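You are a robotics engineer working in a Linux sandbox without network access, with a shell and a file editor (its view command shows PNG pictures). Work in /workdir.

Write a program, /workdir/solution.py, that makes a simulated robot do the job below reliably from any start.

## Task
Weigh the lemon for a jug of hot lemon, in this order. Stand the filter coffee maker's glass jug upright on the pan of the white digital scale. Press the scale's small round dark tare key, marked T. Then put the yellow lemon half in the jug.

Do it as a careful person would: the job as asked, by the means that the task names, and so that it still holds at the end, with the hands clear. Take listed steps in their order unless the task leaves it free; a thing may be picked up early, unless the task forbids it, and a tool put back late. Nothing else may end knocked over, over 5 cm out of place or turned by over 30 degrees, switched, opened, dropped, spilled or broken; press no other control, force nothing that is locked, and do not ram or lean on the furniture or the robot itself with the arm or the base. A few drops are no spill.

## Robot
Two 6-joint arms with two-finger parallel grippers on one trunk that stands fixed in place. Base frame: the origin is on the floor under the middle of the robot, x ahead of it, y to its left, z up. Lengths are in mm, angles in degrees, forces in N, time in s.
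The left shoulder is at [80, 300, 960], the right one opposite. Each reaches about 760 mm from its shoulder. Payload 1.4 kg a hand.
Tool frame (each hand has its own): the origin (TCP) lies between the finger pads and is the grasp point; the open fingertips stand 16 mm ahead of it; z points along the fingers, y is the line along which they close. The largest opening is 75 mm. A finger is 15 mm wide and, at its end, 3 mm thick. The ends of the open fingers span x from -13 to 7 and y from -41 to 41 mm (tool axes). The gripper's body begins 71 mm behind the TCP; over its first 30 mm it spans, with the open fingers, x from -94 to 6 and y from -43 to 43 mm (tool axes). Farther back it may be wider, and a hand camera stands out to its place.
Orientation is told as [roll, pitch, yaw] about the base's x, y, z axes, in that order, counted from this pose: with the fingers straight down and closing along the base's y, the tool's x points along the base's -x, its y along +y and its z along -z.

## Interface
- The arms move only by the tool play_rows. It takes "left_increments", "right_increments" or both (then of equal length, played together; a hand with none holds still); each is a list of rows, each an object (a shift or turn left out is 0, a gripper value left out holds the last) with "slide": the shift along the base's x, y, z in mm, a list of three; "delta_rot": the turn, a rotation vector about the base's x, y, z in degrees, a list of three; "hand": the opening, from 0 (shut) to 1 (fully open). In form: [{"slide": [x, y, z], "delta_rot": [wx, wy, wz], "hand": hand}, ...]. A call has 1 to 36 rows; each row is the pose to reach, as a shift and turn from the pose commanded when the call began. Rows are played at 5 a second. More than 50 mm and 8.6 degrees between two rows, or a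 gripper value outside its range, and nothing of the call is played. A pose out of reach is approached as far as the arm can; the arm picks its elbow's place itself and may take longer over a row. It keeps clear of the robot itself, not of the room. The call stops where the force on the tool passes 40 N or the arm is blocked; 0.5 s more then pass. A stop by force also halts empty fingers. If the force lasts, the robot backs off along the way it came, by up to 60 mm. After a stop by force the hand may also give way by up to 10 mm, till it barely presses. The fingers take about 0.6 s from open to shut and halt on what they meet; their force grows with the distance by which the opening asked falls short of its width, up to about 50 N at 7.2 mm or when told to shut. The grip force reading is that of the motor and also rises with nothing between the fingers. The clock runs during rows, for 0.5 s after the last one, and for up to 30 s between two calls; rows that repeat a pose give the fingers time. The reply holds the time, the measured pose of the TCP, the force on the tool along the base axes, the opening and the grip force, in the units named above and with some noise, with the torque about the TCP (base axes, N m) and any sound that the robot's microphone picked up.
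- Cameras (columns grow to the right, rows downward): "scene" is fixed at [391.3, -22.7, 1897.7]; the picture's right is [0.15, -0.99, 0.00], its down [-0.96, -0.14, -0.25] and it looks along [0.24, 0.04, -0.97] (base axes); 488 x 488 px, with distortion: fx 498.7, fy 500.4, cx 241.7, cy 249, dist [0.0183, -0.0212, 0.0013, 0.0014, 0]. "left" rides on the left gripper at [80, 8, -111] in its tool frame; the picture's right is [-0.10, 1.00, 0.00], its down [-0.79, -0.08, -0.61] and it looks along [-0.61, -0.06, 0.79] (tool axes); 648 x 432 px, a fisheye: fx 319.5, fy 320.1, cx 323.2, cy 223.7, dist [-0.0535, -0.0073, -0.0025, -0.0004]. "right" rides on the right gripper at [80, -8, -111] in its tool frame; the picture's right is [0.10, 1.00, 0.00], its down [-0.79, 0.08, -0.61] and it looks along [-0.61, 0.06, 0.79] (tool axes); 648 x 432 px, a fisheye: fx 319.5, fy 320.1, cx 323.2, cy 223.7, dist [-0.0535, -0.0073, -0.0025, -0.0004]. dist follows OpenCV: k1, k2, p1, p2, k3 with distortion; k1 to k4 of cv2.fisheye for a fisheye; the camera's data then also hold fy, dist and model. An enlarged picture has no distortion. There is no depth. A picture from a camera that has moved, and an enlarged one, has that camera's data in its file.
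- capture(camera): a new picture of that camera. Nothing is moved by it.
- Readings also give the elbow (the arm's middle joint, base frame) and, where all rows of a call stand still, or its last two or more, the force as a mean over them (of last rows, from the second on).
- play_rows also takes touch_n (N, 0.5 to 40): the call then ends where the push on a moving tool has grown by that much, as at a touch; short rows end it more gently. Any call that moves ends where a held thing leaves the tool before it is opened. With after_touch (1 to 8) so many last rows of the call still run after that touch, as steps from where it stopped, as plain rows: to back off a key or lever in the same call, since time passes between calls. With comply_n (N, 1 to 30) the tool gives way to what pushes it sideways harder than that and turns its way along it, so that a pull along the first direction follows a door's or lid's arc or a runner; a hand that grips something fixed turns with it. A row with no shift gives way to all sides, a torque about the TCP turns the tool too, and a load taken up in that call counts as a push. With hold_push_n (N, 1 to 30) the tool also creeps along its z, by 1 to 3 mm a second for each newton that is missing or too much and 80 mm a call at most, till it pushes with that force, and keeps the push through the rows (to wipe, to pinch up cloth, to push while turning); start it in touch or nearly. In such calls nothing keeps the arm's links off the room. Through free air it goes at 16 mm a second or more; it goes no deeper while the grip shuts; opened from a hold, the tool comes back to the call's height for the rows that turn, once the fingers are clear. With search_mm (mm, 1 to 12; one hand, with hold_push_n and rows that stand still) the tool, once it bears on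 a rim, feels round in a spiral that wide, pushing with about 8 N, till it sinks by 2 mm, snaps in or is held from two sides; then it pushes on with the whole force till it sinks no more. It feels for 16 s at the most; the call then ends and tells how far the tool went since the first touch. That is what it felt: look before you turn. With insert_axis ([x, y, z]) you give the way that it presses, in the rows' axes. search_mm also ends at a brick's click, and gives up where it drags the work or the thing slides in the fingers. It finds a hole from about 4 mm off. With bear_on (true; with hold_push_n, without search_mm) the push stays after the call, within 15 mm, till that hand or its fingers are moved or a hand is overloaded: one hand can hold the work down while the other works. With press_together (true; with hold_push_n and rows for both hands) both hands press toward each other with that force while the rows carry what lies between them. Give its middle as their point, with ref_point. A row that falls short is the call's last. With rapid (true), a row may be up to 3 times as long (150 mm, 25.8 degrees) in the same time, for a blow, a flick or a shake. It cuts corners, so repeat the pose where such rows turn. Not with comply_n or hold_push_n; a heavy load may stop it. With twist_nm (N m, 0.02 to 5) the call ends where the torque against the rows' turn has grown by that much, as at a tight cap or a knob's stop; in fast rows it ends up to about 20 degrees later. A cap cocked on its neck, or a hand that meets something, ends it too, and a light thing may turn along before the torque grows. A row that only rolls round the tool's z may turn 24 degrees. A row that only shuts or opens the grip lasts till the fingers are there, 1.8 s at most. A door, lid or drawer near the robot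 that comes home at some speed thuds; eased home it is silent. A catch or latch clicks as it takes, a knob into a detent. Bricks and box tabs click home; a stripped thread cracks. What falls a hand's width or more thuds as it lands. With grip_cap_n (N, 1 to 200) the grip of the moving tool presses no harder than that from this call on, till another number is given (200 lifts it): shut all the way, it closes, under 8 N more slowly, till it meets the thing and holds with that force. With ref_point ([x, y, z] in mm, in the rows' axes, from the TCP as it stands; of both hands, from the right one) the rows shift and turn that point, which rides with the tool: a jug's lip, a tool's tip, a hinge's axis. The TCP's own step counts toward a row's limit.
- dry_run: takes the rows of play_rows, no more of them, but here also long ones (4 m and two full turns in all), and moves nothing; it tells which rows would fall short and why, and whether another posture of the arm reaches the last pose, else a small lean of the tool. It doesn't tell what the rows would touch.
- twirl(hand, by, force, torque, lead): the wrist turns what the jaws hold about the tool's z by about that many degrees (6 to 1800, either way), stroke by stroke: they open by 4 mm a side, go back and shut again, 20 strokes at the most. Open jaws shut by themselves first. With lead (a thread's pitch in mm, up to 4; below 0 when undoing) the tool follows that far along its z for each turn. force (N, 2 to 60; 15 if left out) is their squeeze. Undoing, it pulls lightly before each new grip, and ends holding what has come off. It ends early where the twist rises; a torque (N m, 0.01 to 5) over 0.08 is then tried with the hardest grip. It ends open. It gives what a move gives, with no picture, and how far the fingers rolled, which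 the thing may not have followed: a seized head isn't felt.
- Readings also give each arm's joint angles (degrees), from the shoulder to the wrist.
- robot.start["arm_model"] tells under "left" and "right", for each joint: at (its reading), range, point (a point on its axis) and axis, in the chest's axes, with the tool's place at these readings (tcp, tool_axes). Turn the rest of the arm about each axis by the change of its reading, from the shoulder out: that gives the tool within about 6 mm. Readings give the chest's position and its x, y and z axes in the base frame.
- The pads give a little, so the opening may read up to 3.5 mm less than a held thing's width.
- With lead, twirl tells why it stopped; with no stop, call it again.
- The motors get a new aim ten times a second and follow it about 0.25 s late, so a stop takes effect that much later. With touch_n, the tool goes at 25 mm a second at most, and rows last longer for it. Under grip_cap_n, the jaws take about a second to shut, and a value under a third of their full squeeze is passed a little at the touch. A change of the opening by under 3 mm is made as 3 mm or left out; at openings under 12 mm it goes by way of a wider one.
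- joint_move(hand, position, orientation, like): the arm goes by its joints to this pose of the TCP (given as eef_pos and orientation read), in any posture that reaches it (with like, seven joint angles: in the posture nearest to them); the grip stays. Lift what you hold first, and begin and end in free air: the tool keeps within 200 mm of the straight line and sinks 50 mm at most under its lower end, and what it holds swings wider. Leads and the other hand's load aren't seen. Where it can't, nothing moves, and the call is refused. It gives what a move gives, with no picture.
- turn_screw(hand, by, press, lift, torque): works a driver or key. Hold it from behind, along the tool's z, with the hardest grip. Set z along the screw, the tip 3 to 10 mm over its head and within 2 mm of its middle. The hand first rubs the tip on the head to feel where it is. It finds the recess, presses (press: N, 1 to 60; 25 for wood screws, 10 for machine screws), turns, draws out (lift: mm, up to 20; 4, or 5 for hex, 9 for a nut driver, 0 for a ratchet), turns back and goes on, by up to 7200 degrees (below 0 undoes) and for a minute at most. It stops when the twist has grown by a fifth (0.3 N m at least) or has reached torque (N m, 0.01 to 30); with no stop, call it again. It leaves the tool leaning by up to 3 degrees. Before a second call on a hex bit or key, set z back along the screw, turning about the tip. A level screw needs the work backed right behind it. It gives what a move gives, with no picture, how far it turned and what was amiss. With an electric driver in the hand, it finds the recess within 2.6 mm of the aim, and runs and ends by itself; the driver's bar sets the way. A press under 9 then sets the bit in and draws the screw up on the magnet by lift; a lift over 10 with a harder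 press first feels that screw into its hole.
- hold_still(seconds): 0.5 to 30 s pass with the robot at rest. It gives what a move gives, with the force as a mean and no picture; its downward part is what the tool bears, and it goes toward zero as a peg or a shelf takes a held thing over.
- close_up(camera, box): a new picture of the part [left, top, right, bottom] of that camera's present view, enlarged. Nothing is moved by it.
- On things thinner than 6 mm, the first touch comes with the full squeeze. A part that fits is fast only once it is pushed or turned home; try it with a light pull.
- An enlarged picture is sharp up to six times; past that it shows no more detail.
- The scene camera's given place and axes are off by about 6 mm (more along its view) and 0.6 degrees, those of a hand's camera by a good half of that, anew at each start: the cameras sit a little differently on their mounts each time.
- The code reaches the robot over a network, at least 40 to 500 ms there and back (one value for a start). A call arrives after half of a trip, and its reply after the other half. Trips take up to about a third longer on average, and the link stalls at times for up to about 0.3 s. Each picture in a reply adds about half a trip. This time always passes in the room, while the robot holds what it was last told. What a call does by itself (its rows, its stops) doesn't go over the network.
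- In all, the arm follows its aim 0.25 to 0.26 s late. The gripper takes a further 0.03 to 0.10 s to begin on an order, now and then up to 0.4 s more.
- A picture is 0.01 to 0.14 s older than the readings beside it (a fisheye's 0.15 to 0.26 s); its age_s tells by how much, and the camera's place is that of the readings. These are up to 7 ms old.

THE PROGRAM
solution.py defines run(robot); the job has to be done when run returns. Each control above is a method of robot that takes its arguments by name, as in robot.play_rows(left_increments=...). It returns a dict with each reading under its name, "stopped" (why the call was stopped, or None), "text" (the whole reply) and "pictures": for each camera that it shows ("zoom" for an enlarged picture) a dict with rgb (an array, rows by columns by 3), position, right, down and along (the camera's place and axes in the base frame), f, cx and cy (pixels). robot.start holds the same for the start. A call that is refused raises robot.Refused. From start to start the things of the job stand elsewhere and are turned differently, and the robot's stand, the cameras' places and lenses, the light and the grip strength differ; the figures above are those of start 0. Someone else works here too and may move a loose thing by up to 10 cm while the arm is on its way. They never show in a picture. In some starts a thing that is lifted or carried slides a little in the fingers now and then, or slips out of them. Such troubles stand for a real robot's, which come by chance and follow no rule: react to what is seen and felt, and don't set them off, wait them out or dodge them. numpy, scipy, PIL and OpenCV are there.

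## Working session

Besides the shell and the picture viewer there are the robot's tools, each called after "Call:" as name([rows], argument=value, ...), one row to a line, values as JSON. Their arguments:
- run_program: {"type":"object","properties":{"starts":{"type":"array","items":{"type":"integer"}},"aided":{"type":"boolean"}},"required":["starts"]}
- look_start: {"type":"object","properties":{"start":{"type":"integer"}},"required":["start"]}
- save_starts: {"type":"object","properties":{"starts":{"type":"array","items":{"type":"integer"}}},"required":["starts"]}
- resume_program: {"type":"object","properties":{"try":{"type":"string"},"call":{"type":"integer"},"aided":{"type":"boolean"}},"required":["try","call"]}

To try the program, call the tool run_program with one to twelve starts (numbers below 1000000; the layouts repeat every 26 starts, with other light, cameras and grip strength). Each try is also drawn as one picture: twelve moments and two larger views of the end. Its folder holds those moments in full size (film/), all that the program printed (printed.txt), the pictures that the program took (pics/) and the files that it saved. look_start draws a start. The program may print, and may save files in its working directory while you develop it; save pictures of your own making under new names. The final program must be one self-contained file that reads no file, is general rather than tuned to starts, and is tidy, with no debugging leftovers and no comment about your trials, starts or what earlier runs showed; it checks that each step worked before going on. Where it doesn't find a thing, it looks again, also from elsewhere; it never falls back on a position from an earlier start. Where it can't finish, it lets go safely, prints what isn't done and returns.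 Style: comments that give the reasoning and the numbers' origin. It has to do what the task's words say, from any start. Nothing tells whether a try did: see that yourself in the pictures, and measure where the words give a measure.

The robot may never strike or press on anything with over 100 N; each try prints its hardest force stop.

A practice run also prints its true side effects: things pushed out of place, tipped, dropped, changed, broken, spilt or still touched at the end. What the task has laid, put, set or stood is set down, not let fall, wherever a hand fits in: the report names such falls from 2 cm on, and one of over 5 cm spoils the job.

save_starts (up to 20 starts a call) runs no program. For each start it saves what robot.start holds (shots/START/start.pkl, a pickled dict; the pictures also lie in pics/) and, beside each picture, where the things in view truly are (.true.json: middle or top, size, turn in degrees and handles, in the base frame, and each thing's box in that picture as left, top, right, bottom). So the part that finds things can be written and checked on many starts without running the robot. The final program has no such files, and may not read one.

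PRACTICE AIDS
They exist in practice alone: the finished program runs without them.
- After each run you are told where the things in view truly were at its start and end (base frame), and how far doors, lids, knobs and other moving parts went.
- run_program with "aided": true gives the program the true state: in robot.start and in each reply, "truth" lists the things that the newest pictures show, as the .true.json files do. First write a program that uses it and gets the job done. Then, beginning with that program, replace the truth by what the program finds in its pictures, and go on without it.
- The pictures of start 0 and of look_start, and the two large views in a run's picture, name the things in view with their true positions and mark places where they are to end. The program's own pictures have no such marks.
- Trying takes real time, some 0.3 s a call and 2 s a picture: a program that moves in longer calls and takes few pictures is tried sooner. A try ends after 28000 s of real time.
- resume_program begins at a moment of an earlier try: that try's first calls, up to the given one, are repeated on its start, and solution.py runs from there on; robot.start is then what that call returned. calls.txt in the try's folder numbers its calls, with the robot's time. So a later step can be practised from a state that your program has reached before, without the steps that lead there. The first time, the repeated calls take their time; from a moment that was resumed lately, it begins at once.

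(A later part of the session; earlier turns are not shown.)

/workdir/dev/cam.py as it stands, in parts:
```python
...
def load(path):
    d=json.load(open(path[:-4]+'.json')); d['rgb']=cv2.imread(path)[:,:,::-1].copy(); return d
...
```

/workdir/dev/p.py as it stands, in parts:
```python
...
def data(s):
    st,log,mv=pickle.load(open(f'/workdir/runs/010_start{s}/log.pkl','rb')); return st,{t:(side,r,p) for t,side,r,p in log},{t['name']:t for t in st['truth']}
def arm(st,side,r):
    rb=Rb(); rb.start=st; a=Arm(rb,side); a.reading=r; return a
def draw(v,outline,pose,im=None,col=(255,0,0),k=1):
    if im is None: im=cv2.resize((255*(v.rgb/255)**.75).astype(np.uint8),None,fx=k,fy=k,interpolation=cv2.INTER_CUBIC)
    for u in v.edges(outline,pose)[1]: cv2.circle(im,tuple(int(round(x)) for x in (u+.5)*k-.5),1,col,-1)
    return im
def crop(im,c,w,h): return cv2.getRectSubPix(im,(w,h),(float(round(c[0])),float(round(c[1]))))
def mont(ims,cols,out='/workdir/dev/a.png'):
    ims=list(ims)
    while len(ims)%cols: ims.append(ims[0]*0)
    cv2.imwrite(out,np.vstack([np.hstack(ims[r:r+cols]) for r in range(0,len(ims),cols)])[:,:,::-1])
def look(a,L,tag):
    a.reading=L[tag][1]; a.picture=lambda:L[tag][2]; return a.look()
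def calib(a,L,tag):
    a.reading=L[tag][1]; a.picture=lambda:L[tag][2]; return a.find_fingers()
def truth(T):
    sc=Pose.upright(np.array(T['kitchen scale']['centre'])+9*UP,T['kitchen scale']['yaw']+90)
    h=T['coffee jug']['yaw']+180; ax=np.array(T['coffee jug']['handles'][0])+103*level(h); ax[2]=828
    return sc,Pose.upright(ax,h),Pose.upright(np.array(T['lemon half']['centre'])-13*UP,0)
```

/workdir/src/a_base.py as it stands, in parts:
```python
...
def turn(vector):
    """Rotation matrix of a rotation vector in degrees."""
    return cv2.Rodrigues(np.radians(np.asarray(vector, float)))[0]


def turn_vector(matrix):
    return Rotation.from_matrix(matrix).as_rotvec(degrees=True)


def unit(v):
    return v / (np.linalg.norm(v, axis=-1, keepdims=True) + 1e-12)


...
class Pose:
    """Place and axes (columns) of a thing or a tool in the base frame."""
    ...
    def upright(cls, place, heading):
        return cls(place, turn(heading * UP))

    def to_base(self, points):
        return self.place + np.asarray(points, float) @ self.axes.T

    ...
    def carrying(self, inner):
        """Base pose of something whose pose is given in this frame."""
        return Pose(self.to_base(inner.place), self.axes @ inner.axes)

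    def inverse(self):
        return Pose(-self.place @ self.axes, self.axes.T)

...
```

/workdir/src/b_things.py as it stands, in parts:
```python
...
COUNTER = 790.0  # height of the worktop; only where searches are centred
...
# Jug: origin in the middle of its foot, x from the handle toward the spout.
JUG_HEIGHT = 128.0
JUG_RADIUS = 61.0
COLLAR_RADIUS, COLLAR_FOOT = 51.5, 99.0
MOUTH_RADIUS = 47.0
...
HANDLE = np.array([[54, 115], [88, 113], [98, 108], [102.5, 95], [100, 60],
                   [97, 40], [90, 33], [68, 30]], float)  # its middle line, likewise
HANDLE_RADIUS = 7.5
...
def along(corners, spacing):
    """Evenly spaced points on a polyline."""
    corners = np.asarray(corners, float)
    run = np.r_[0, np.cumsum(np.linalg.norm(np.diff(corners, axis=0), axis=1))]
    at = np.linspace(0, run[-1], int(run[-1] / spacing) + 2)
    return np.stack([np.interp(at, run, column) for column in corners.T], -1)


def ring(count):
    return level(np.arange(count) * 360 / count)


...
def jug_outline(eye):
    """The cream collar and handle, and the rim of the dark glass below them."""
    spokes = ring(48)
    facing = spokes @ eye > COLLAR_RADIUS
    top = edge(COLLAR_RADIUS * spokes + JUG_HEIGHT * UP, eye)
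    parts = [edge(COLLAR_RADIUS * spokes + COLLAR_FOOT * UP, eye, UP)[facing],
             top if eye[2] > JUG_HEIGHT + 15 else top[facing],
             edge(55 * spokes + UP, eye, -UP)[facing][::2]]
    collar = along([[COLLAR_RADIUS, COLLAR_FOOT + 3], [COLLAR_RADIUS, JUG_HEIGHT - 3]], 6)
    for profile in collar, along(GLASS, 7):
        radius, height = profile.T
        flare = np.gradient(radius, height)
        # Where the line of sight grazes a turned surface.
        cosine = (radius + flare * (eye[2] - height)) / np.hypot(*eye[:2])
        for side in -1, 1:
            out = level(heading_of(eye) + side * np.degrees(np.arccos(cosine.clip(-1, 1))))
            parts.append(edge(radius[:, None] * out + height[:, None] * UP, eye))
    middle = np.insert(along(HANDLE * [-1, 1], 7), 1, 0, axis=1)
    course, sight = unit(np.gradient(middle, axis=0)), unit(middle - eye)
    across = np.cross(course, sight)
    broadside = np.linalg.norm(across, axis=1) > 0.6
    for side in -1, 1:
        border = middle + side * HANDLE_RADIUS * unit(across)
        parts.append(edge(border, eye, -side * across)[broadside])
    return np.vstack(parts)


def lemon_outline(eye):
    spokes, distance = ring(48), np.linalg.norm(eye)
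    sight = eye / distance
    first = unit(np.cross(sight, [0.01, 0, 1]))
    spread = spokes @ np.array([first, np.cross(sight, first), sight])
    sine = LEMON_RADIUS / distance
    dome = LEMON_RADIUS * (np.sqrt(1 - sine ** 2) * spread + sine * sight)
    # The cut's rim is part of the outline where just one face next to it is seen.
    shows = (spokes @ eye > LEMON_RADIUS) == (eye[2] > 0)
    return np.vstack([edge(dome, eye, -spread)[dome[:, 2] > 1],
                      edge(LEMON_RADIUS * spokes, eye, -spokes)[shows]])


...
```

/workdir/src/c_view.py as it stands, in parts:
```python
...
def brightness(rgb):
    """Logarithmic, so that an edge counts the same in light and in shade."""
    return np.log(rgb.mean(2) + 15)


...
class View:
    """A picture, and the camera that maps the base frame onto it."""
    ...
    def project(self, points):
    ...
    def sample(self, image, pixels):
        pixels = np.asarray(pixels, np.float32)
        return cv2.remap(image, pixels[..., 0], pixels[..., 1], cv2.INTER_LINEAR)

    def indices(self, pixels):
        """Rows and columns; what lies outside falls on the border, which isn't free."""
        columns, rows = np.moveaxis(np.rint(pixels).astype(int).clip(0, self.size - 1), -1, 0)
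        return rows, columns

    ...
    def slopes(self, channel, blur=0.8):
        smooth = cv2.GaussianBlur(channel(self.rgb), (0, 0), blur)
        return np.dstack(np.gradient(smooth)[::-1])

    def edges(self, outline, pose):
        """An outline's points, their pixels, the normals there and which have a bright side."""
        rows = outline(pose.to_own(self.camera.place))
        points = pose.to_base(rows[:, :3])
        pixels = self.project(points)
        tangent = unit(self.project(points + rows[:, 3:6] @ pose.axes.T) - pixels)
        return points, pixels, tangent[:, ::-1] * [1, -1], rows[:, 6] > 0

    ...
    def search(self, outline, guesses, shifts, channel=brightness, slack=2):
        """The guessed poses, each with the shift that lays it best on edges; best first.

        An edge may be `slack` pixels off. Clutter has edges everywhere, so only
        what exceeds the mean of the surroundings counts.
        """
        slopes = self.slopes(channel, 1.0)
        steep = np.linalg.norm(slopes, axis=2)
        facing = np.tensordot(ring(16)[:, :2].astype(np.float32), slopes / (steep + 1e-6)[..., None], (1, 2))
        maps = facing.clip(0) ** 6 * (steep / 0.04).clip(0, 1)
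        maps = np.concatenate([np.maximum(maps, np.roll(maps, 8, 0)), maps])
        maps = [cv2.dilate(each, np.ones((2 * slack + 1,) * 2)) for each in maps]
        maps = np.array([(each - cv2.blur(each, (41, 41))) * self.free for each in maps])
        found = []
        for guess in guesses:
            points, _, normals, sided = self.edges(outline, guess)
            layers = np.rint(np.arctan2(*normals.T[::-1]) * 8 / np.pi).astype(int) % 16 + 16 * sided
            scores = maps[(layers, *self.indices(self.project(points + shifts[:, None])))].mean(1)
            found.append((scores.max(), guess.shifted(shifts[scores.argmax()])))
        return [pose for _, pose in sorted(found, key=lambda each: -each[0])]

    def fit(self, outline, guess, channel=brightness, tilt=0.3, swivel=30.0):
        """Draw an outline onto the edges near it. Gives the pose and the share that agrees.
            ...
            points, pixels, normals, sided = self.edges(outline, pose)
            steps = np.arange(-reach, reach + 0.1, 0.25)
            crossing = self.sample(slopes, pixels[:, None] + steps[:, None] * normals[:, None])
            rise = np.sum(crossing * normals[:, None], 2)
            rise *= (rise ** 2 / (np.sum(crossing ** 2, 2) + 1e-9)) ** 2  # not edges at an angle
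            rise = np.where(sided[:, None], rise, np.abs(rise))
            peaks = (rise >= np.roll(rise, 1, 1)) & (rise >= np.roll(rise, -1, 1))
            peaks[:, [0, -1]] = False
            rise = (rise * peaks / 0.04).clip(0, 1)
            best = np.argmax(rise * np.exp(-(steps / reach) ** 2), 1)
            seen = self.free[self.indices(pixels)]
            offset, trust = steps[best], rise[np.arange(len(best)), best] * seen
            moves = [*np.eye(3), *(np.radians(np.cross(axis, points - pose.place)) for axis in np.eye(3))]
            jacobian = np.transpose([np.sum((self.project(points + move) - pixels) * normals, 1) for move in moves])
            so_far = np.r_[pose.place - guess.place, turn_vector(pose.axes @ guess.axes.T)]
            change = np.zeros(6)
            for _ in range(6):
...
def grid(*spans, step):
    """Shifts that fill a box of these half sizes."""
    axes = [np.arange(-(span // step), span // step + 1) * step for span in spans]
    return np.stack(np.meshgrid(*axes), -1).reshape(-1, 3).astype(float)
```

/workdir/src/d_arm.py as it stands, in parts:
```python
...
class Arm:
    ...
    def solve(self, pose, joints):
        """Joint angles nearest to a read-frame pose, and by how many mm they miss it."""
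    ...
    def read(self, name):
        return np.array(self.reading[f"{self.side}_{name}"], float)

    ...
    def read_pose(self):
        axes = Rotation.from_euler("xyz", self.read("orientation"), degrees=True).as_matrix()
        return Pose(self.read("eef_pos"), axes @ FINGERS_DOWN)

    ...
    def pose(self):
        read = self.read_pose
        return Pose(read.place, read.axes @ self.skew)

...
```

View /workdir/dev/a.png

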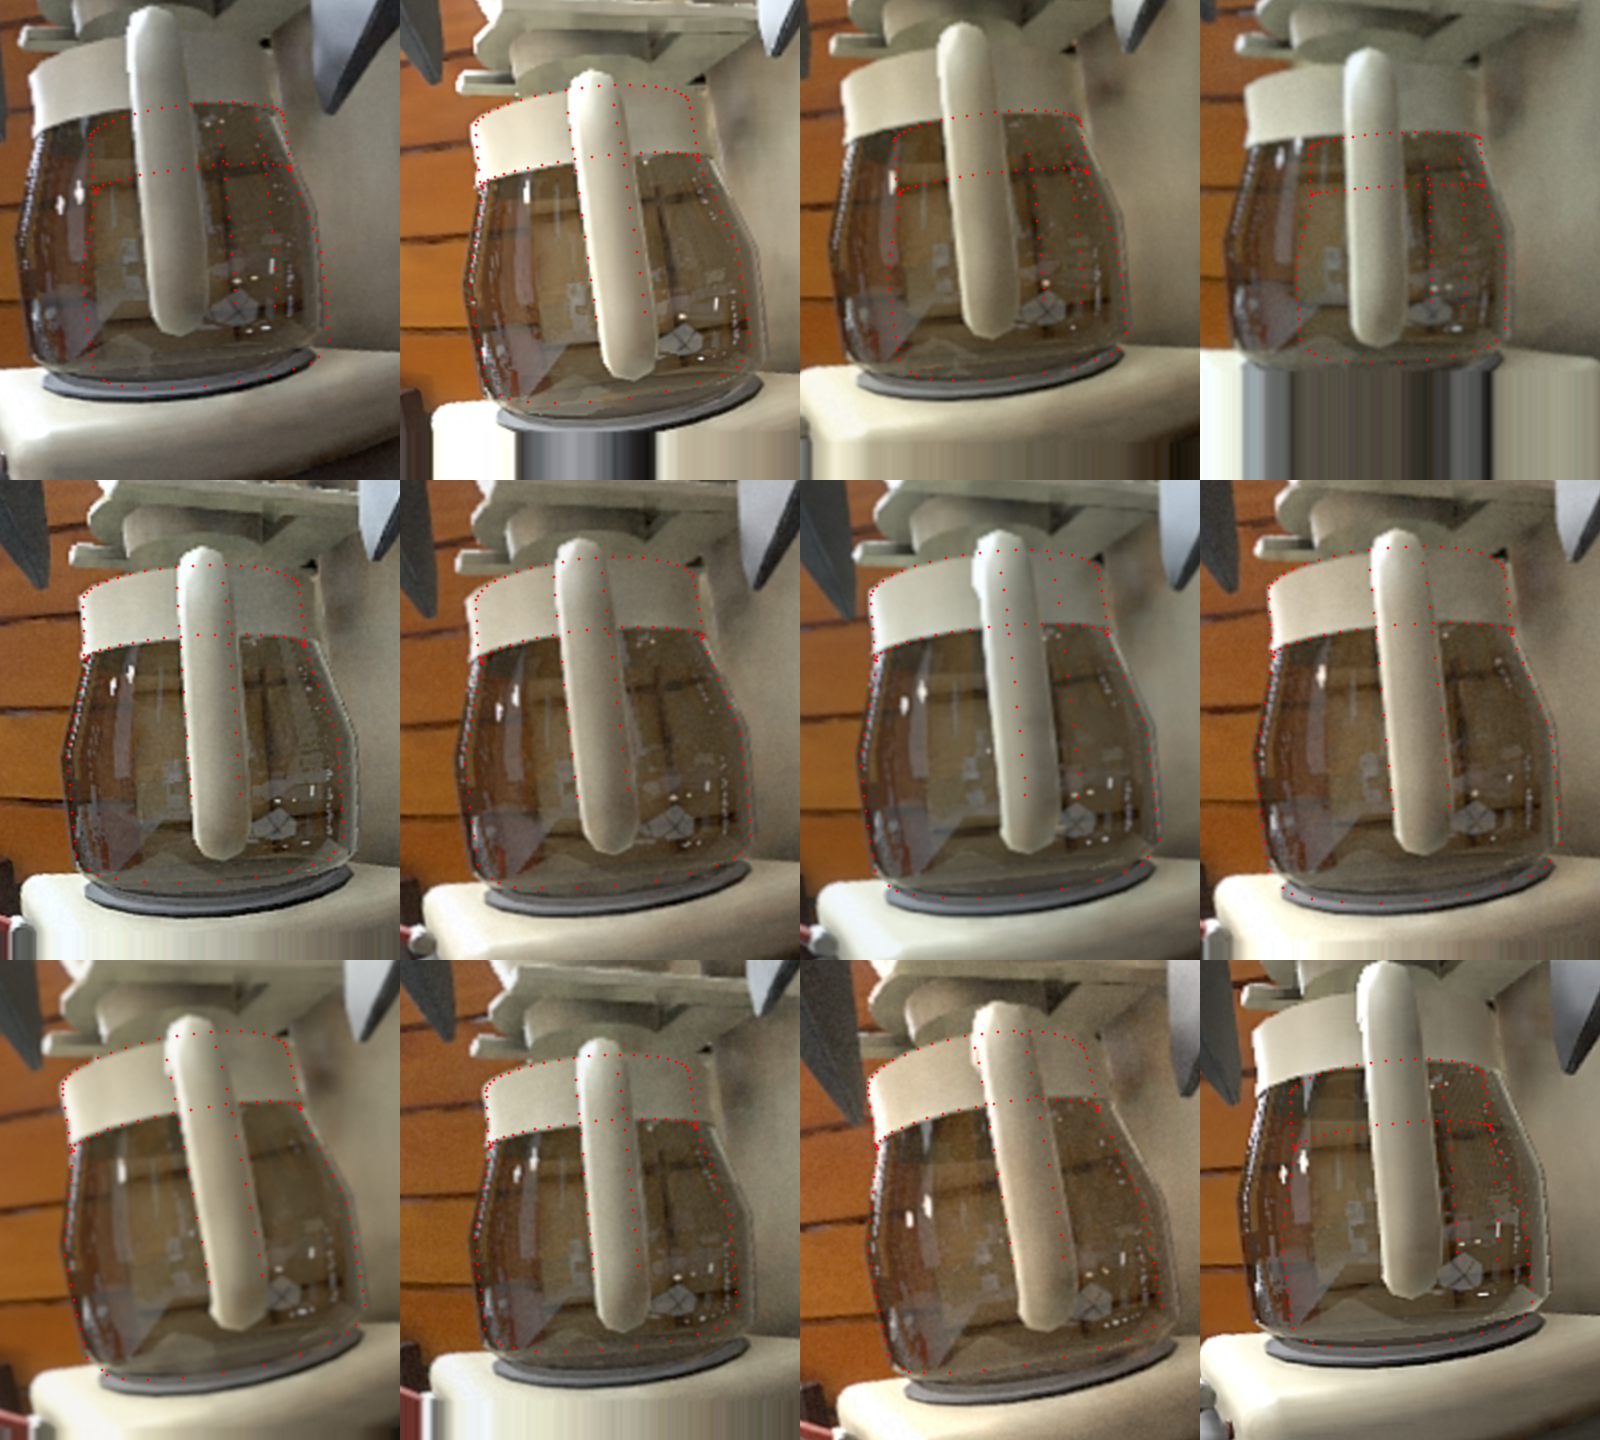

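```bash
cd /workdir && cat > dev/t6.py <<'E'
exec(open('dev/p.py').read())
ims=[]
for s in (19,12,27):
    st,L,T=data(s); sc,jug,lem=truth(T)
    a=arm(st,'left',st); calib(a,L,'survey')
    for tag in ('survey','jug145'):
        v=look(a,L,tag); c=v.project(jug.to_base([0,0,60]))
        im=crop(draw(v,jug_outline,jug,k=2),2*c,400,480)[::-1,::-1]; ims.append(im)
        b=np.log(v.rgb[...,2]+15); b=((b-3)/2.5*255).clip(0,255).astype(np.uint8); b=cv2.resize(np.dstack([b]*3),None,fx=2,fy=2); ims.append(crop(b,2*c,400,480)[::-1,::-1])
mont(ims,4)
E
python3 dev/t6.py
```

```text
(no output)
```

View /workdir/dev/a.png

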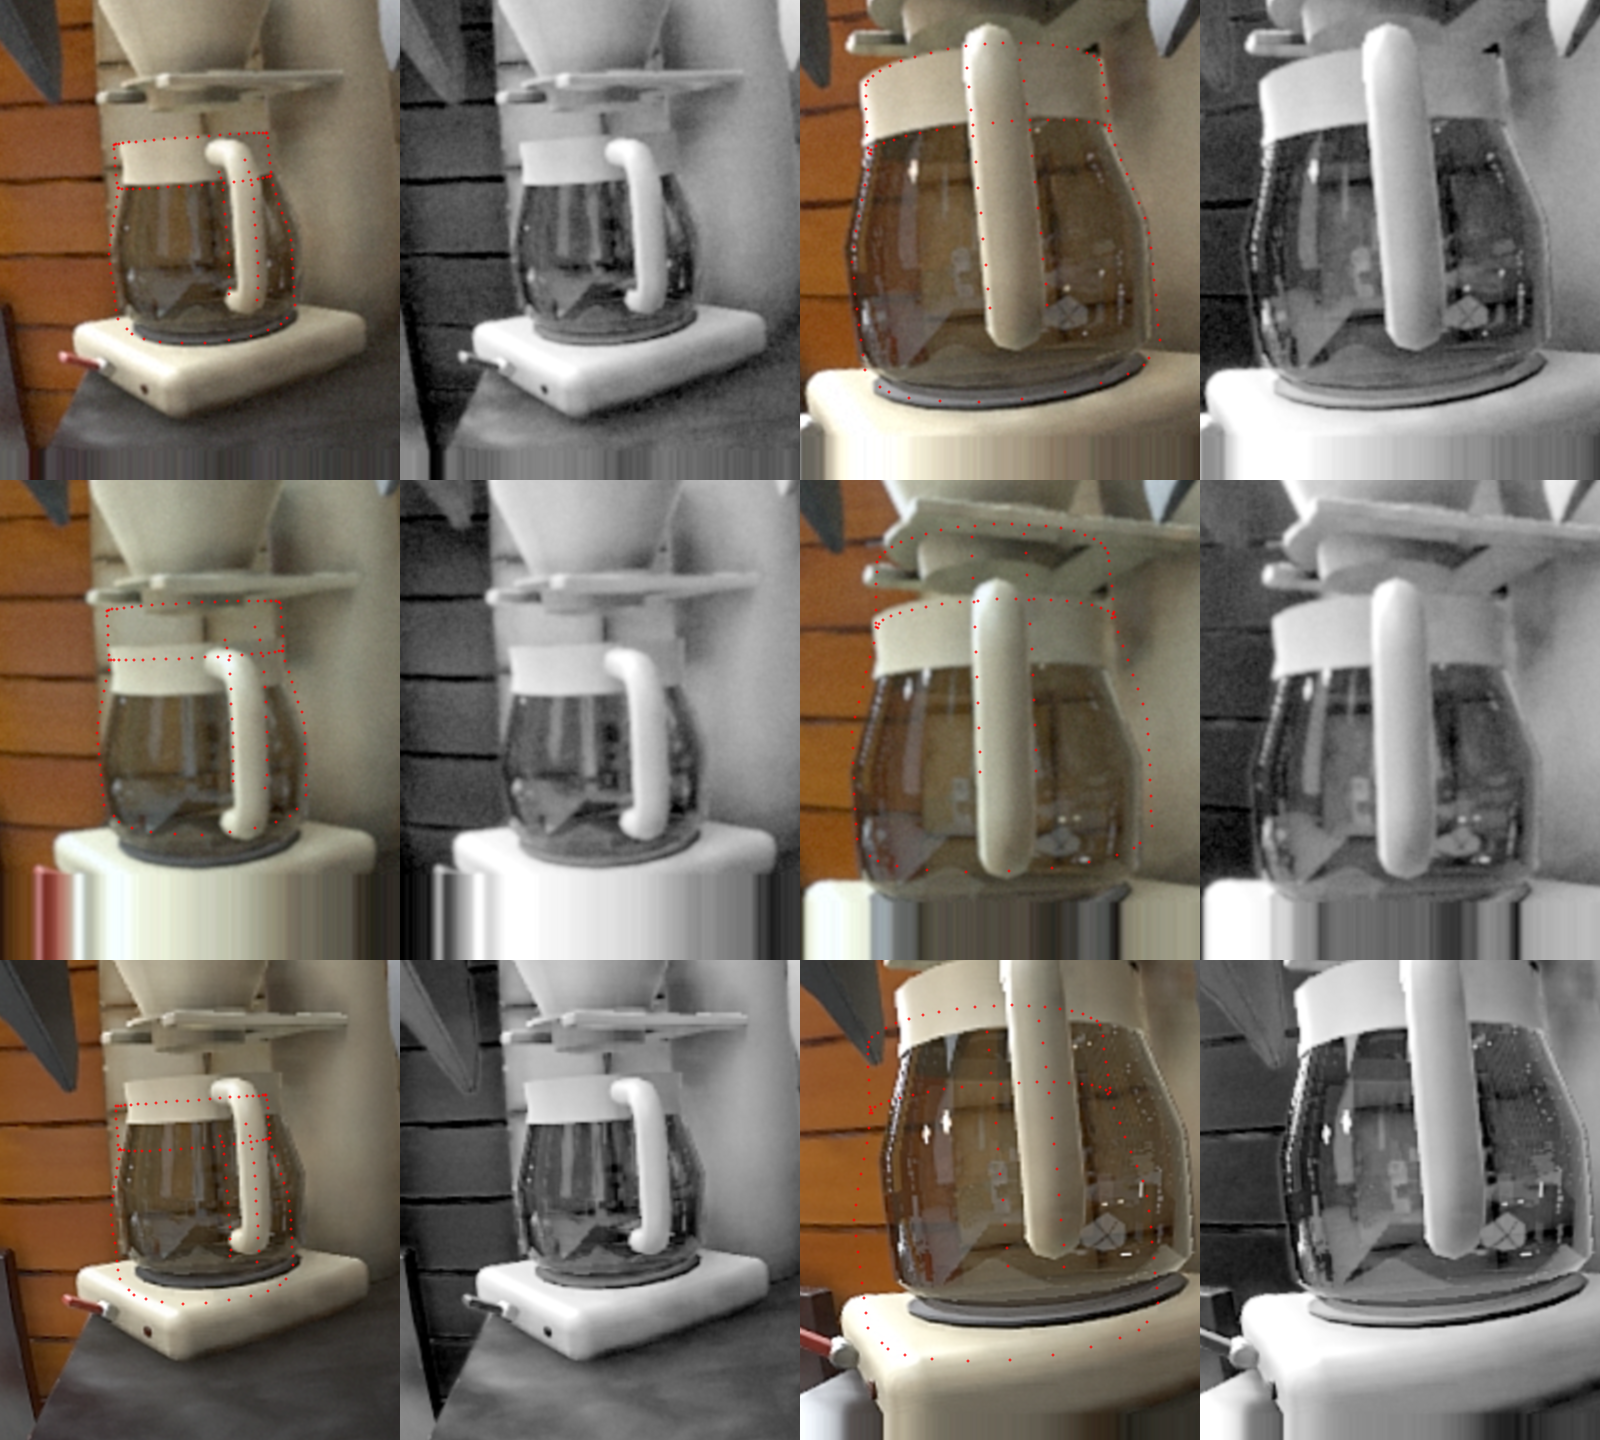

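```bash
cd /workdir && python3 - <<'E'
s=open('src/b_things.py').read()
i=s.index('    middle = np.insert(along(HANDLE'); j=s.index('def lemon_outline')
s=s[:i]+'''    # The handle is a chain of balls; its outline is what no other ball covers.
    balls = np.insert(along(HANDLE * [-1, 1], 5), 1, 0, axis=1)
    sight = unit(balls - eye)
    course = unit(np.cross(sight, np.cross(np.gradient(balls, axis=0), sight)))
    out = ring(12) @ np.stack([course, np.cross(course, sight), sight], 1)
    border = balls[:, None] + HANDLE_RADIUS * out
    bare = np.linalg.norm(np.cross(unit(border - eye)[:, :, None], balls - eye), axis=3).min(2)
    bare = bare > HANDLE_RADIUS - 0.3
    handle = np.c_[border[bare], np.cross(out, sight[:, None])[bare], np.ones(bare.sum())]
    body = np.vstack(parts)
    beside = np.linalg.norm(np.cross(unit(body[:, None, :3] - eye), balls - eye), axis=2).min(1)
    return np.vstack([body[beside > HANDLE_RADIUS + 1], handle])


'''+s[j:]
open('src/b_things.py','w').write(s)
s=open('src/c_view.py').read()
s=s.replace('''    """Logarithmic, so that an edge counts the same in light and in shade."""
    return np.log(rgb.mean(2) + 15)''','''    """Mostly blue, which parts cream and white from wood, tiles and tinted glass.

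    It is logarithmic, so that an edge counts the same in light and in shade.
    """
    return np.log(rgb @ np.float32([0.1, 0.2, 0.7]) + 15)''')
s=s.replace('slopes = self.slopes(channel, 1.0)\n        steep','slopes = self.slopes(channel, 1.5)\n        steep').replace('(steep / 0.04).clip(0, 1)','(steep / 0.1).clip(0, 1)').replace('(rise * peaks / 0.04)','(rise * peaks / 0.08)')
open('src/c_view.py','w').write(s)
E
cat > dev/t5.py <<'E'
exec(open('dev/p.py').read())
ims=[]; D=[]
for s in S:
    st,L,T=data(s); sc,jug,lem=truth(T)
    a=arm(st,'left',st); calib(a,L,'survey'); v=look(a,L,'survey'); t=time.time()
    G=[Pose.upright([x,y,COUNTER+30],h) for x in range(620,900,40) for y in range(100,420,40) for h in range(-60,61,15)]
    C=v.search(jug_outline,G,np.array([[x,y,z] for x in(-10,10) for y in np.arange(-18,20,4.) for z in np.arange(-60,61,4.)]))[:8]
    R=[v.fit(jug_outline,c) for c in C]; P,q=max(R,key=lambda r:r[1]); D.append((s,v,P,jug,a.pose,a.read_pose))
    print(s,f'{time.time()-t:.1f}s',[round(r[1],2) for r in R],P.place-jug.place,round(P.heading-jug.heading,1),turn_vector(a.pose.axes@a.read_pose.axes.T),end=' | ')
    for tag in('jug210','jug145'):
        v=look(a,L,tag); P,q=v.fit(jug_outline,v.search(jug_outline,[P],grid(16,12,12,step=2))[0]); print(P.place-jug.place,round(P.heading-jug.heading,1),round(q,2),end=' | '); D.append((s,v,P,jug,a.pose,a.read_pose))
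    print()
    ims.append(crop(draw(v,jug_outline,P,k=2),2*v.project(P.to_base([0,0,70])),400,480)[::-1,::-1])
mont(ims,4); pickle.dump(D,open('dev/D.pkl','wb'))
E
python3 dev/t5.py
```

```text
3 4.8s [0.36, 0.4, 0.31, 0.37, 0.38, 0.28, 0.32, 0.36] [18.  -6.5 19.3] 1.7 [-0.8  2.5  0.9] | [-4.8 -3.8 20. ] 0.0 0.48 | [-13.2  -0.2  16.2] 0.4 0.43 | 
6 4.8s [0.56, 0.56, 0.56, 0.29, 0.3, 0.55, 0.56, 0.26] [-2.5 -7.  -7.2] -1.6 [ 3.  -4.9 -2.2] | [ 1.1 -0.3 -9.1] -0.5 0.46 | [  3.4   3.8 -10.7] 0.1 0.44 | 
8 4.5s [0.52, 0.52, 0.38, 0.24, 0.35, 0.41, 0.37, 0.33] [-7.7 -5.9  1.5] -1.7 [ 0.5 -1.4 -2. ] | [-6.1 -5.9 -0. ] -0.9 0.45 | [-3.5 -1.9 -1.8] -0.5 0.44 | 
12 4.7s [0.49, 0.5, 0.4, 0.36, 0.36, 0.27, 0.28, 0.33] [  2.2  -7.8 -21.4] -1.8 [-2.1 -6.4  0.5] | [  8.4  -5.6 -22.5] -0.6 0.45 | [ 10.8  -1.4 -23.8] -0.3 0.41 | 
13 4.8s [0.56, 0.45, 0.56, 0.44, 0.33, 0.49, 0.49, 0.25] [-1.8 -7.4 -1.4] -1.4 [-1.3 -3.  -1. ] | [10.9  0.3  1. ] -0.2 0.52 | [ 0.9  4.8 -4. ] 1.5 0.5 | 
16 4.5s [0.56, 0.56, 0.42, 0.29, 0.42, 0.56, 0.44, 0.31] [-10.9 -10.4   6.8] -2.4 [ 1.6 -0.3 -0.2] | [-8.3 -2.6  3.8] -0.0 0.43 | [-5.5  3.9  3.4] 0.9 0.43 | 
18 4.5s [0.55, 0.55, 0.55, 0.49, 0.43, 0.38, 0.43, 0.38] [-12.7 -10.2   9.2] -2.7 [ 0.1 -0.  -2.8] | [-14.6  -5.7   7.8] -0.8 0.44 | [ -6.5 -13.    5.5] -4.8 0.43 | 
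19 4.5s [0.51, 0.51, 0.46, 0.32, 0.42, 0.36, 0.42, 0.28] [-8.6 -6.6  1.8] -1.5 [-0.3 -1.4 -0.8] | [-9.  -2.4  0.3] 0.5 0.41 | [-4.4  2.2 -1.4] 1.1 0.43 | 
20 4.5s [0.56, 0.55, 0.56, 0.37, 0.34, 0.56, 0.33, 0.55] [-7.6 -9.7 -0.3] -2.5 [ 4.6 -2.2 -3. ] | [-4.4 -2.6 -0.9] 0.4 0.44 | [ 8.5 -9.8 -0.4] -3.9 0.41 | 
22 4.6s [0.55, 0.56, 0.55, 0.56, 0.28, 0.56, 0.38, 0.25] [ -3.7  -7.3 -11.1] -1.9 [ 0.3 -4.7  0.6] | [  2.    0.4 -14.2] 0.2 0.49 | [  4.6   5.3 -15.6] 0.9 0.44 | 
25 4.2s [0.58, 0.47, 0.58, 0.58, 0.44, 0.44, 0.59, 0.58] [-18.2 -12.2  15.3] -2.7 [ 3.6  1.5 -4.3] | [-16.5 -16.   14.2] -3.1 0.46 | [-10.9 -17.7  12.8] -6.6 0.44 | 
27 4.0s [0.55, 0.55, 0.41, 0.34, 0.29, 0.31, 0.37, 0.33] [-16.3  -9.   16.7] -2.1 [-0.4  1.8 -2.4] | [-9.7 -8.4 19.3] -1.0 0.46 | [-11.6 -17.3  15.1] -6.0 0.47 | 
```

View /workdir/dev/a.png

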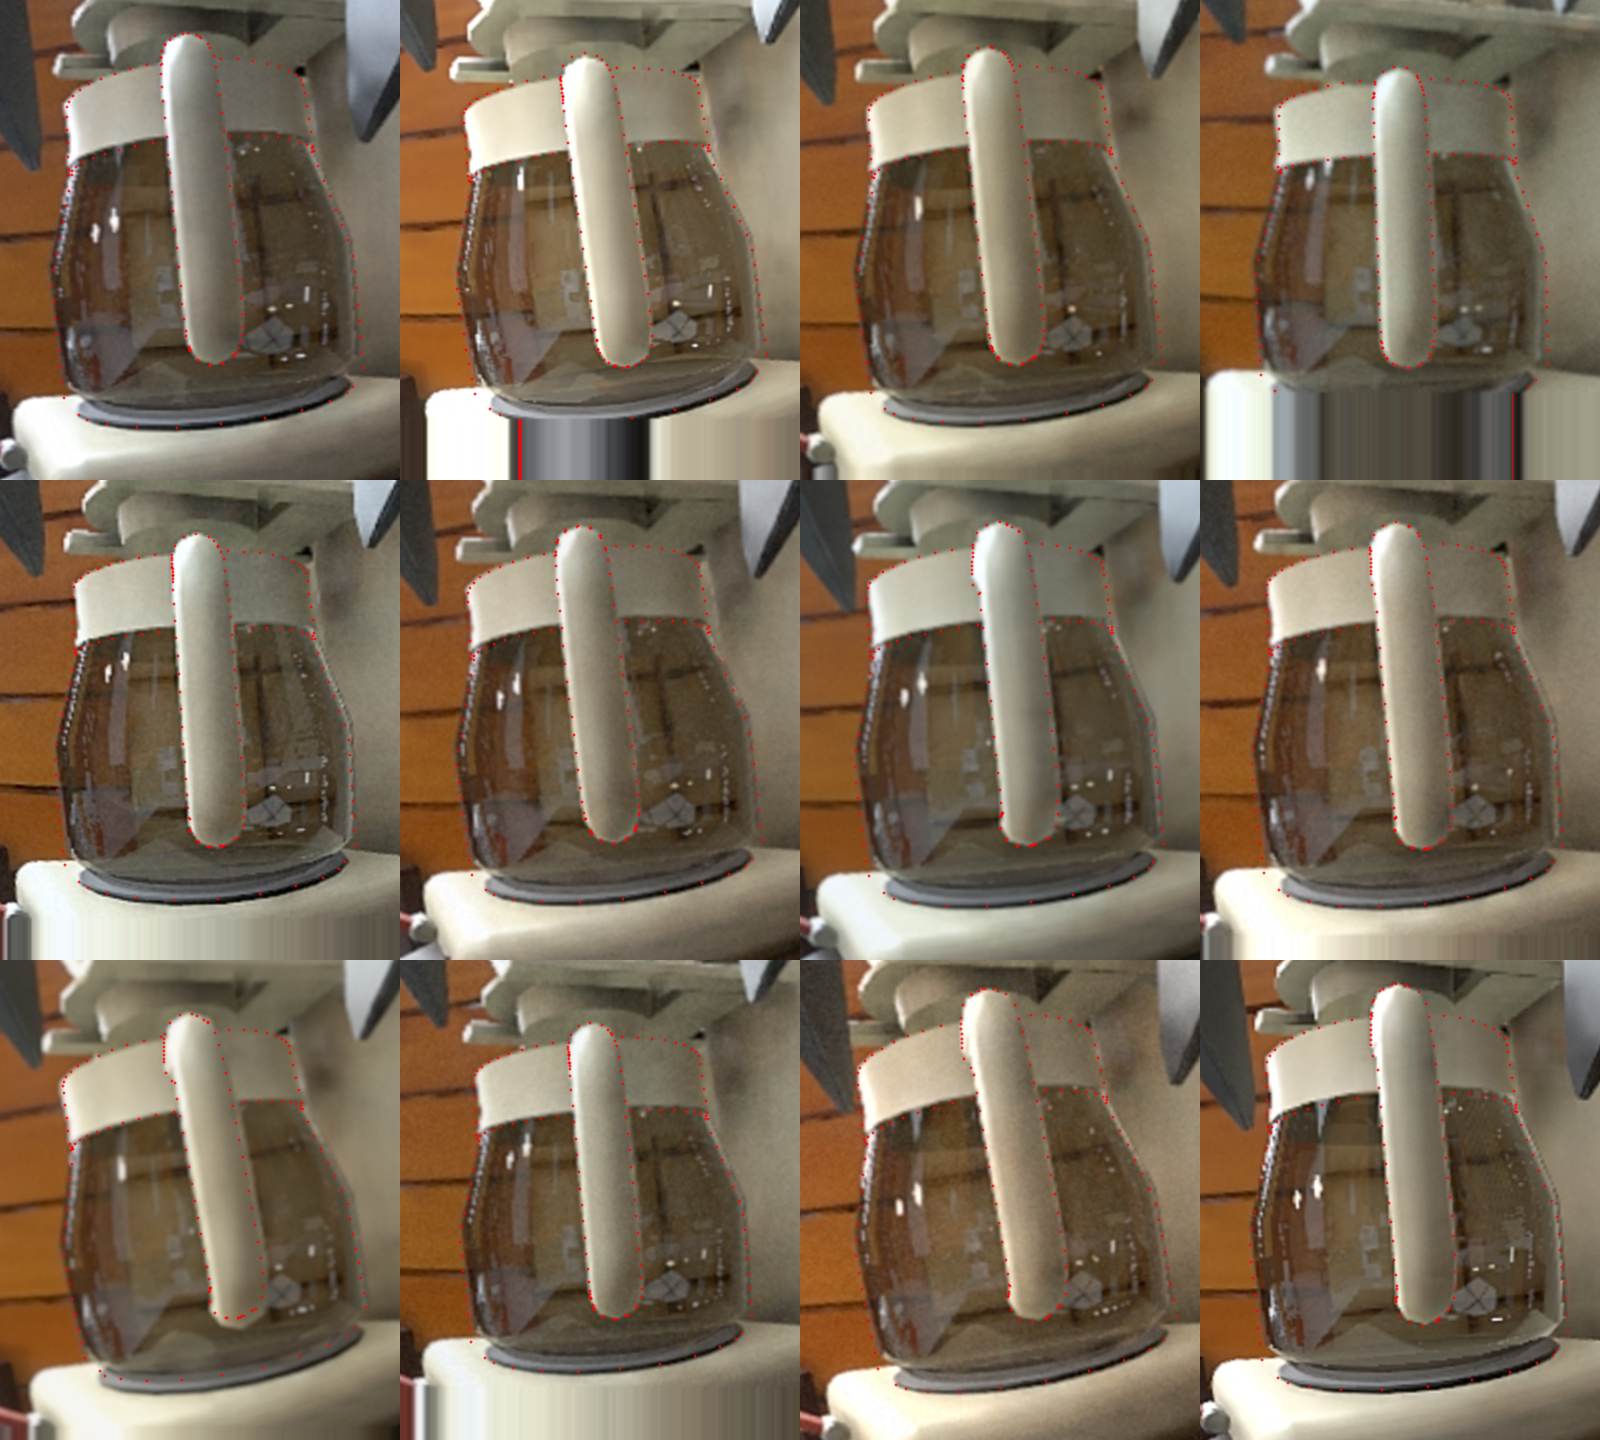

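```bash
cd /workdir && cat > dev/t7.py <<'E'
exec(open('dev/p.py').read())
from scipy.optimize import least_squares
from scipy.spatial import cKDTree
from scipy.sparse import lil_matrix
sys.path.insert(0,'dev'); import cam as CM
D=[(v,P,jug,'a') for s,v,P,jug,_,_ in pickle.load(open('dev/D.pkl','rb'))][1:]
SC=Pose.upright([660,-48,808],0); J0=Pose.upright([675.6,-38.7,808],-37)
SV=[]
for f in ['005_start0/pics/'+k for k in('029_left','032_left','036_right','039_right')]+['006_start0/pics/'+k for k in('045_right','048_right','085_right')]+['009_start0/pics/'+k for k in('083_right','094_right')]:
    v=View(CM.load(f'runs/{f}.png')); best=max((v.fit(scale_outline,g,tilt=5) for g in v.search(scale_outline,[Pose(SC.place,turn([0,a,b])) for a in(-4,0,4) for b in(-3,0,3)],grid(30,30,39,step=3))[:4]),key=lambda r:r[1])
    v.camera=SC.carrying(best[0].inverse().carrying(v.camera)); P,q=v.fit(jug_outline,J0); print(f,round(best[1],2),P.place-J0.place,round(P.heading+37,1),round(q,2))
    if best[1]>.4: D.append((v,P,J0,'b')); SV.append(v)
pickle.dump(SV,open('dev/SV.pkl','wb'))
def setp(x):
    g=globals(); g['COLLAR_RADIUS'],g['COLLAR_FOOT'],g['JUG_HEIGHT'],g['HANDLE_RADIUS']=x[:4]; g['GLASS']=x[4:10].reshape(3,2); g['HANDLE']=x[10:].reshape(-1,2)
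x0=np.r_[COLLAR_RADIUS,COLLAR_FOOT,JUG_HEIGHT,HANDLE_RADIUS,GLASS.ravel(),HANDLE.ravel()]; x=x0.copy(); n=len(x)
PP=np.array([np.r_[P.place,P.heading] for v,P,_,_ in D]); SL=[v.slopes(brightness) for v,*_ in D]
for it,reach in enumerate((4,4,3,3,2.5,2.5,2,2)):
    setp(x); N=n+4*len(D); H=np.zeros((N,N)); b=np.zeros(N); tot=[]
    for i,((v,P,tr,kind),sl) in enumerate(zip(D,SL)):
        _,u,nr,sided=v.edges(jug_outline,Pose.upright(PP[i,:3],PP[i,3])); st=np.arange(-reach,reach+.01,.1); r=(v.sample(sl,u[:,None]+st[:,None]*nr[:,None])*nr[:,None]).sum(2); r=np.where(sided[:,None],r,abs(r)); k=r.argmax(1)
        w=np.clip(r.max(1)/.08,0,1)*(k>0)*(k<len(st)-1)*v.free[v.indices(u)]/(1+(st[k]/(reach/2))**2)*(3 if kind=='b' else 1); off=st[k]; J=[]
        def moved(xx,pp):
            setp(xx); _,u2,n2,_=v.edges(jug_outline,Pose.upright(pp[:3],pp[3])); k=cKDTree(np.c_[u2,n2*10]).query(np.c_[u,nr*10])[1]; return np.clip(((u2[k]-u)*unit(n2[k]+nr)).sum(1),-3,3)
        for j in range(n): d=np.zeros(n); d[j]=.4; J.append((moved(x+d,PP[i])-moved(x-d,PP[i]))/.8)
        for j in range(4): d=np.zeros(4); d[j]=.3; J.append((moved(x,PP[i]+d)-moved(x,PP[i]-d))/.6)
        J=np.array(J).T; ix=np.r_[:n,n+4*i:n+4*i+4]; H[np.ix_(ix,ix)]+=(J.T*w)@J; b[ix]+=J.T@(w*off); tot.append((w*off**2).sum()/w.sum())
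        pw=np.array([1/36,1e-4,1e-4,1]) if kind=='a' else np.array([3,3,30,1.])
        ii=np.arange(n+4*i,n+4*i+4); H[ii,ii]+=pw; b[ii]+=pw*(np.r_[tr.place,tr.heading]-PP[i])
    H[range(n),range(n)]+=3; b[:n]+=3*(x0-x); d=np.linalg.solve(H,b); x+=d[:n]; PP+=d[n:].reshape(-1,4); print(it,np.sqrt(np.mean(tot)).round(2),x)
setp(x); E=np.array([PP[i]-np.r_[d[2].place,d[2].heading] for i,d in enumerate(D)]); print(E[:35].mean(0),E[:35].std(0)); print(E[35:])
ims=[crop(draw(v,jug_outline,Pose.upright(p[:3],p[3]),k=3),3*v.project(p[:3]+[-15,15,64]),520,520)[::-1,::-1] for (v,*_),p in list(zip(D,PP))[-9:]]; mont(ims,3)
E
python3 dev/t7.py
```

```text
005_start0/pics/029_left 0.73 [-3.5  1.5 -0.1] -0.2 0.38
005_start0/pics/032_left 0.68 [-2.5  0.4  0.6] 0.5 0.41
005_start0/pics/036_right 0.71 [2.9 5.7 2.9] 14.2 0.39
005_start0/pics/039_right 0.55 [-2.3 -7.8  3. ] 3.1 0.34
006_start0/pics/045_right 0.7 [-2.8 -0.9  2.4] 3.3 0.39
006_start0/pics/048_right 0.65 [-3.3 -1.8  4.1] 5.1 0.28
006_start0/pics/085_right 0.24 [-4.8 -4.6  0.6] -13.0 0.12
009_start0/pics/083_right 0.75 [-4.5 -3.4  3.7] -0.5 0.27
009_start0/pics/094_right 0.5 [-3.3  0.4  2.8] 1.9 0.33
0 1.12 [ 52.1 101.2 129.4   7.9  59.6   8.2  61.3  56.5  50.9  99.2  54.  117.4  87.2 114.9  98.  109.7 102.9  95.7 100.4  59.6  97.8  39.5  90.2  34.   68.3  30.9]
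1 0.98 [ 52.3 101.8 129.6   8.   58.8   8.   61.3  56.7  50.8  99.   54.4 117.8  87.2 115.3  98.7 109.8 103.1  96.1 100.6  59.7  97.8  40.5  89.7  34.3  68.3  31.3]
2 0.77 [ 52.2 101.9 129.5   8.1  58.4   8.   61.2  56.9  50.6  98.9  54.4 118.1  87.1 115.4  98.8 109.6 102.8  96.1 100.5  59.8  97.6  40.8  89.8  34.6  68.4  31.4]
3 0.75 [ 52.2 102.  129.5   8.1  58.1   8.   61.1  56.9  50.5  98.8  54.4 118.2  87.1 115.4  98.9 109.5 102.7  96.  100.4  59.5  97.6  41.2  89.6  34.7  68.5  31.5]
4 0.67 [ 52.2 102.  129.4   8.1  57.9   8.   61.1  56.9  50.5  98.9  54.7 118.1  87.1 115.5  98.9 109.4 102.7  96.4 100.5  59.8  97.6  41.2  89.8  34.8  68.6  31.5]
5 0.66 [ 52.2 102.  129.4   8.1  57.8   8.   61.1  56.9  50.4  98.9  54.9 118.1  87.  115.5  99.2 109.2 102.7  95.8 100.4  59.3  97.7  41.4  89.8  34.8  68.7  31.6]
6 0.58 [ 52.2 101.9 129.4   8.1  57.8   8.3  61.   57.   50.5  98.8  55.3 118.   86.9 115.5  99.  109.3 102.7  95.8 100.6  59.9  97.7  41.2  89.7  34.8  68.9  31.6]
7 0.57 [ 52.2 101.9 129.3   8.1  57.7   8.   61.   57.   50.5  98.8  55.4 118.   86.9 115.5  99.1 109.  102.6  95.6 100.4  59.8  97.5  41.3  89.6  34.8  68.9  31.7]
[-0.6 -4.8 -1.  -0.8] [ 7.   6.2 11.7  1.9]
[[-0.6 -1.4 -0.6 -0.5]
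 [-1.4 -0.5 -0.7  0.6]
 [-0.6  0.3  0.2  3.1]
 [-0.2 -0.8  0.6  4.3]
 [-1.4  0.5 -0.2  2.6]
 [-1.7 -0.1  0.4  2.9]
 [-1.3 -1.6 -0.1  0.8]
 [-4.   0.4  0.2 -0. ]]
```

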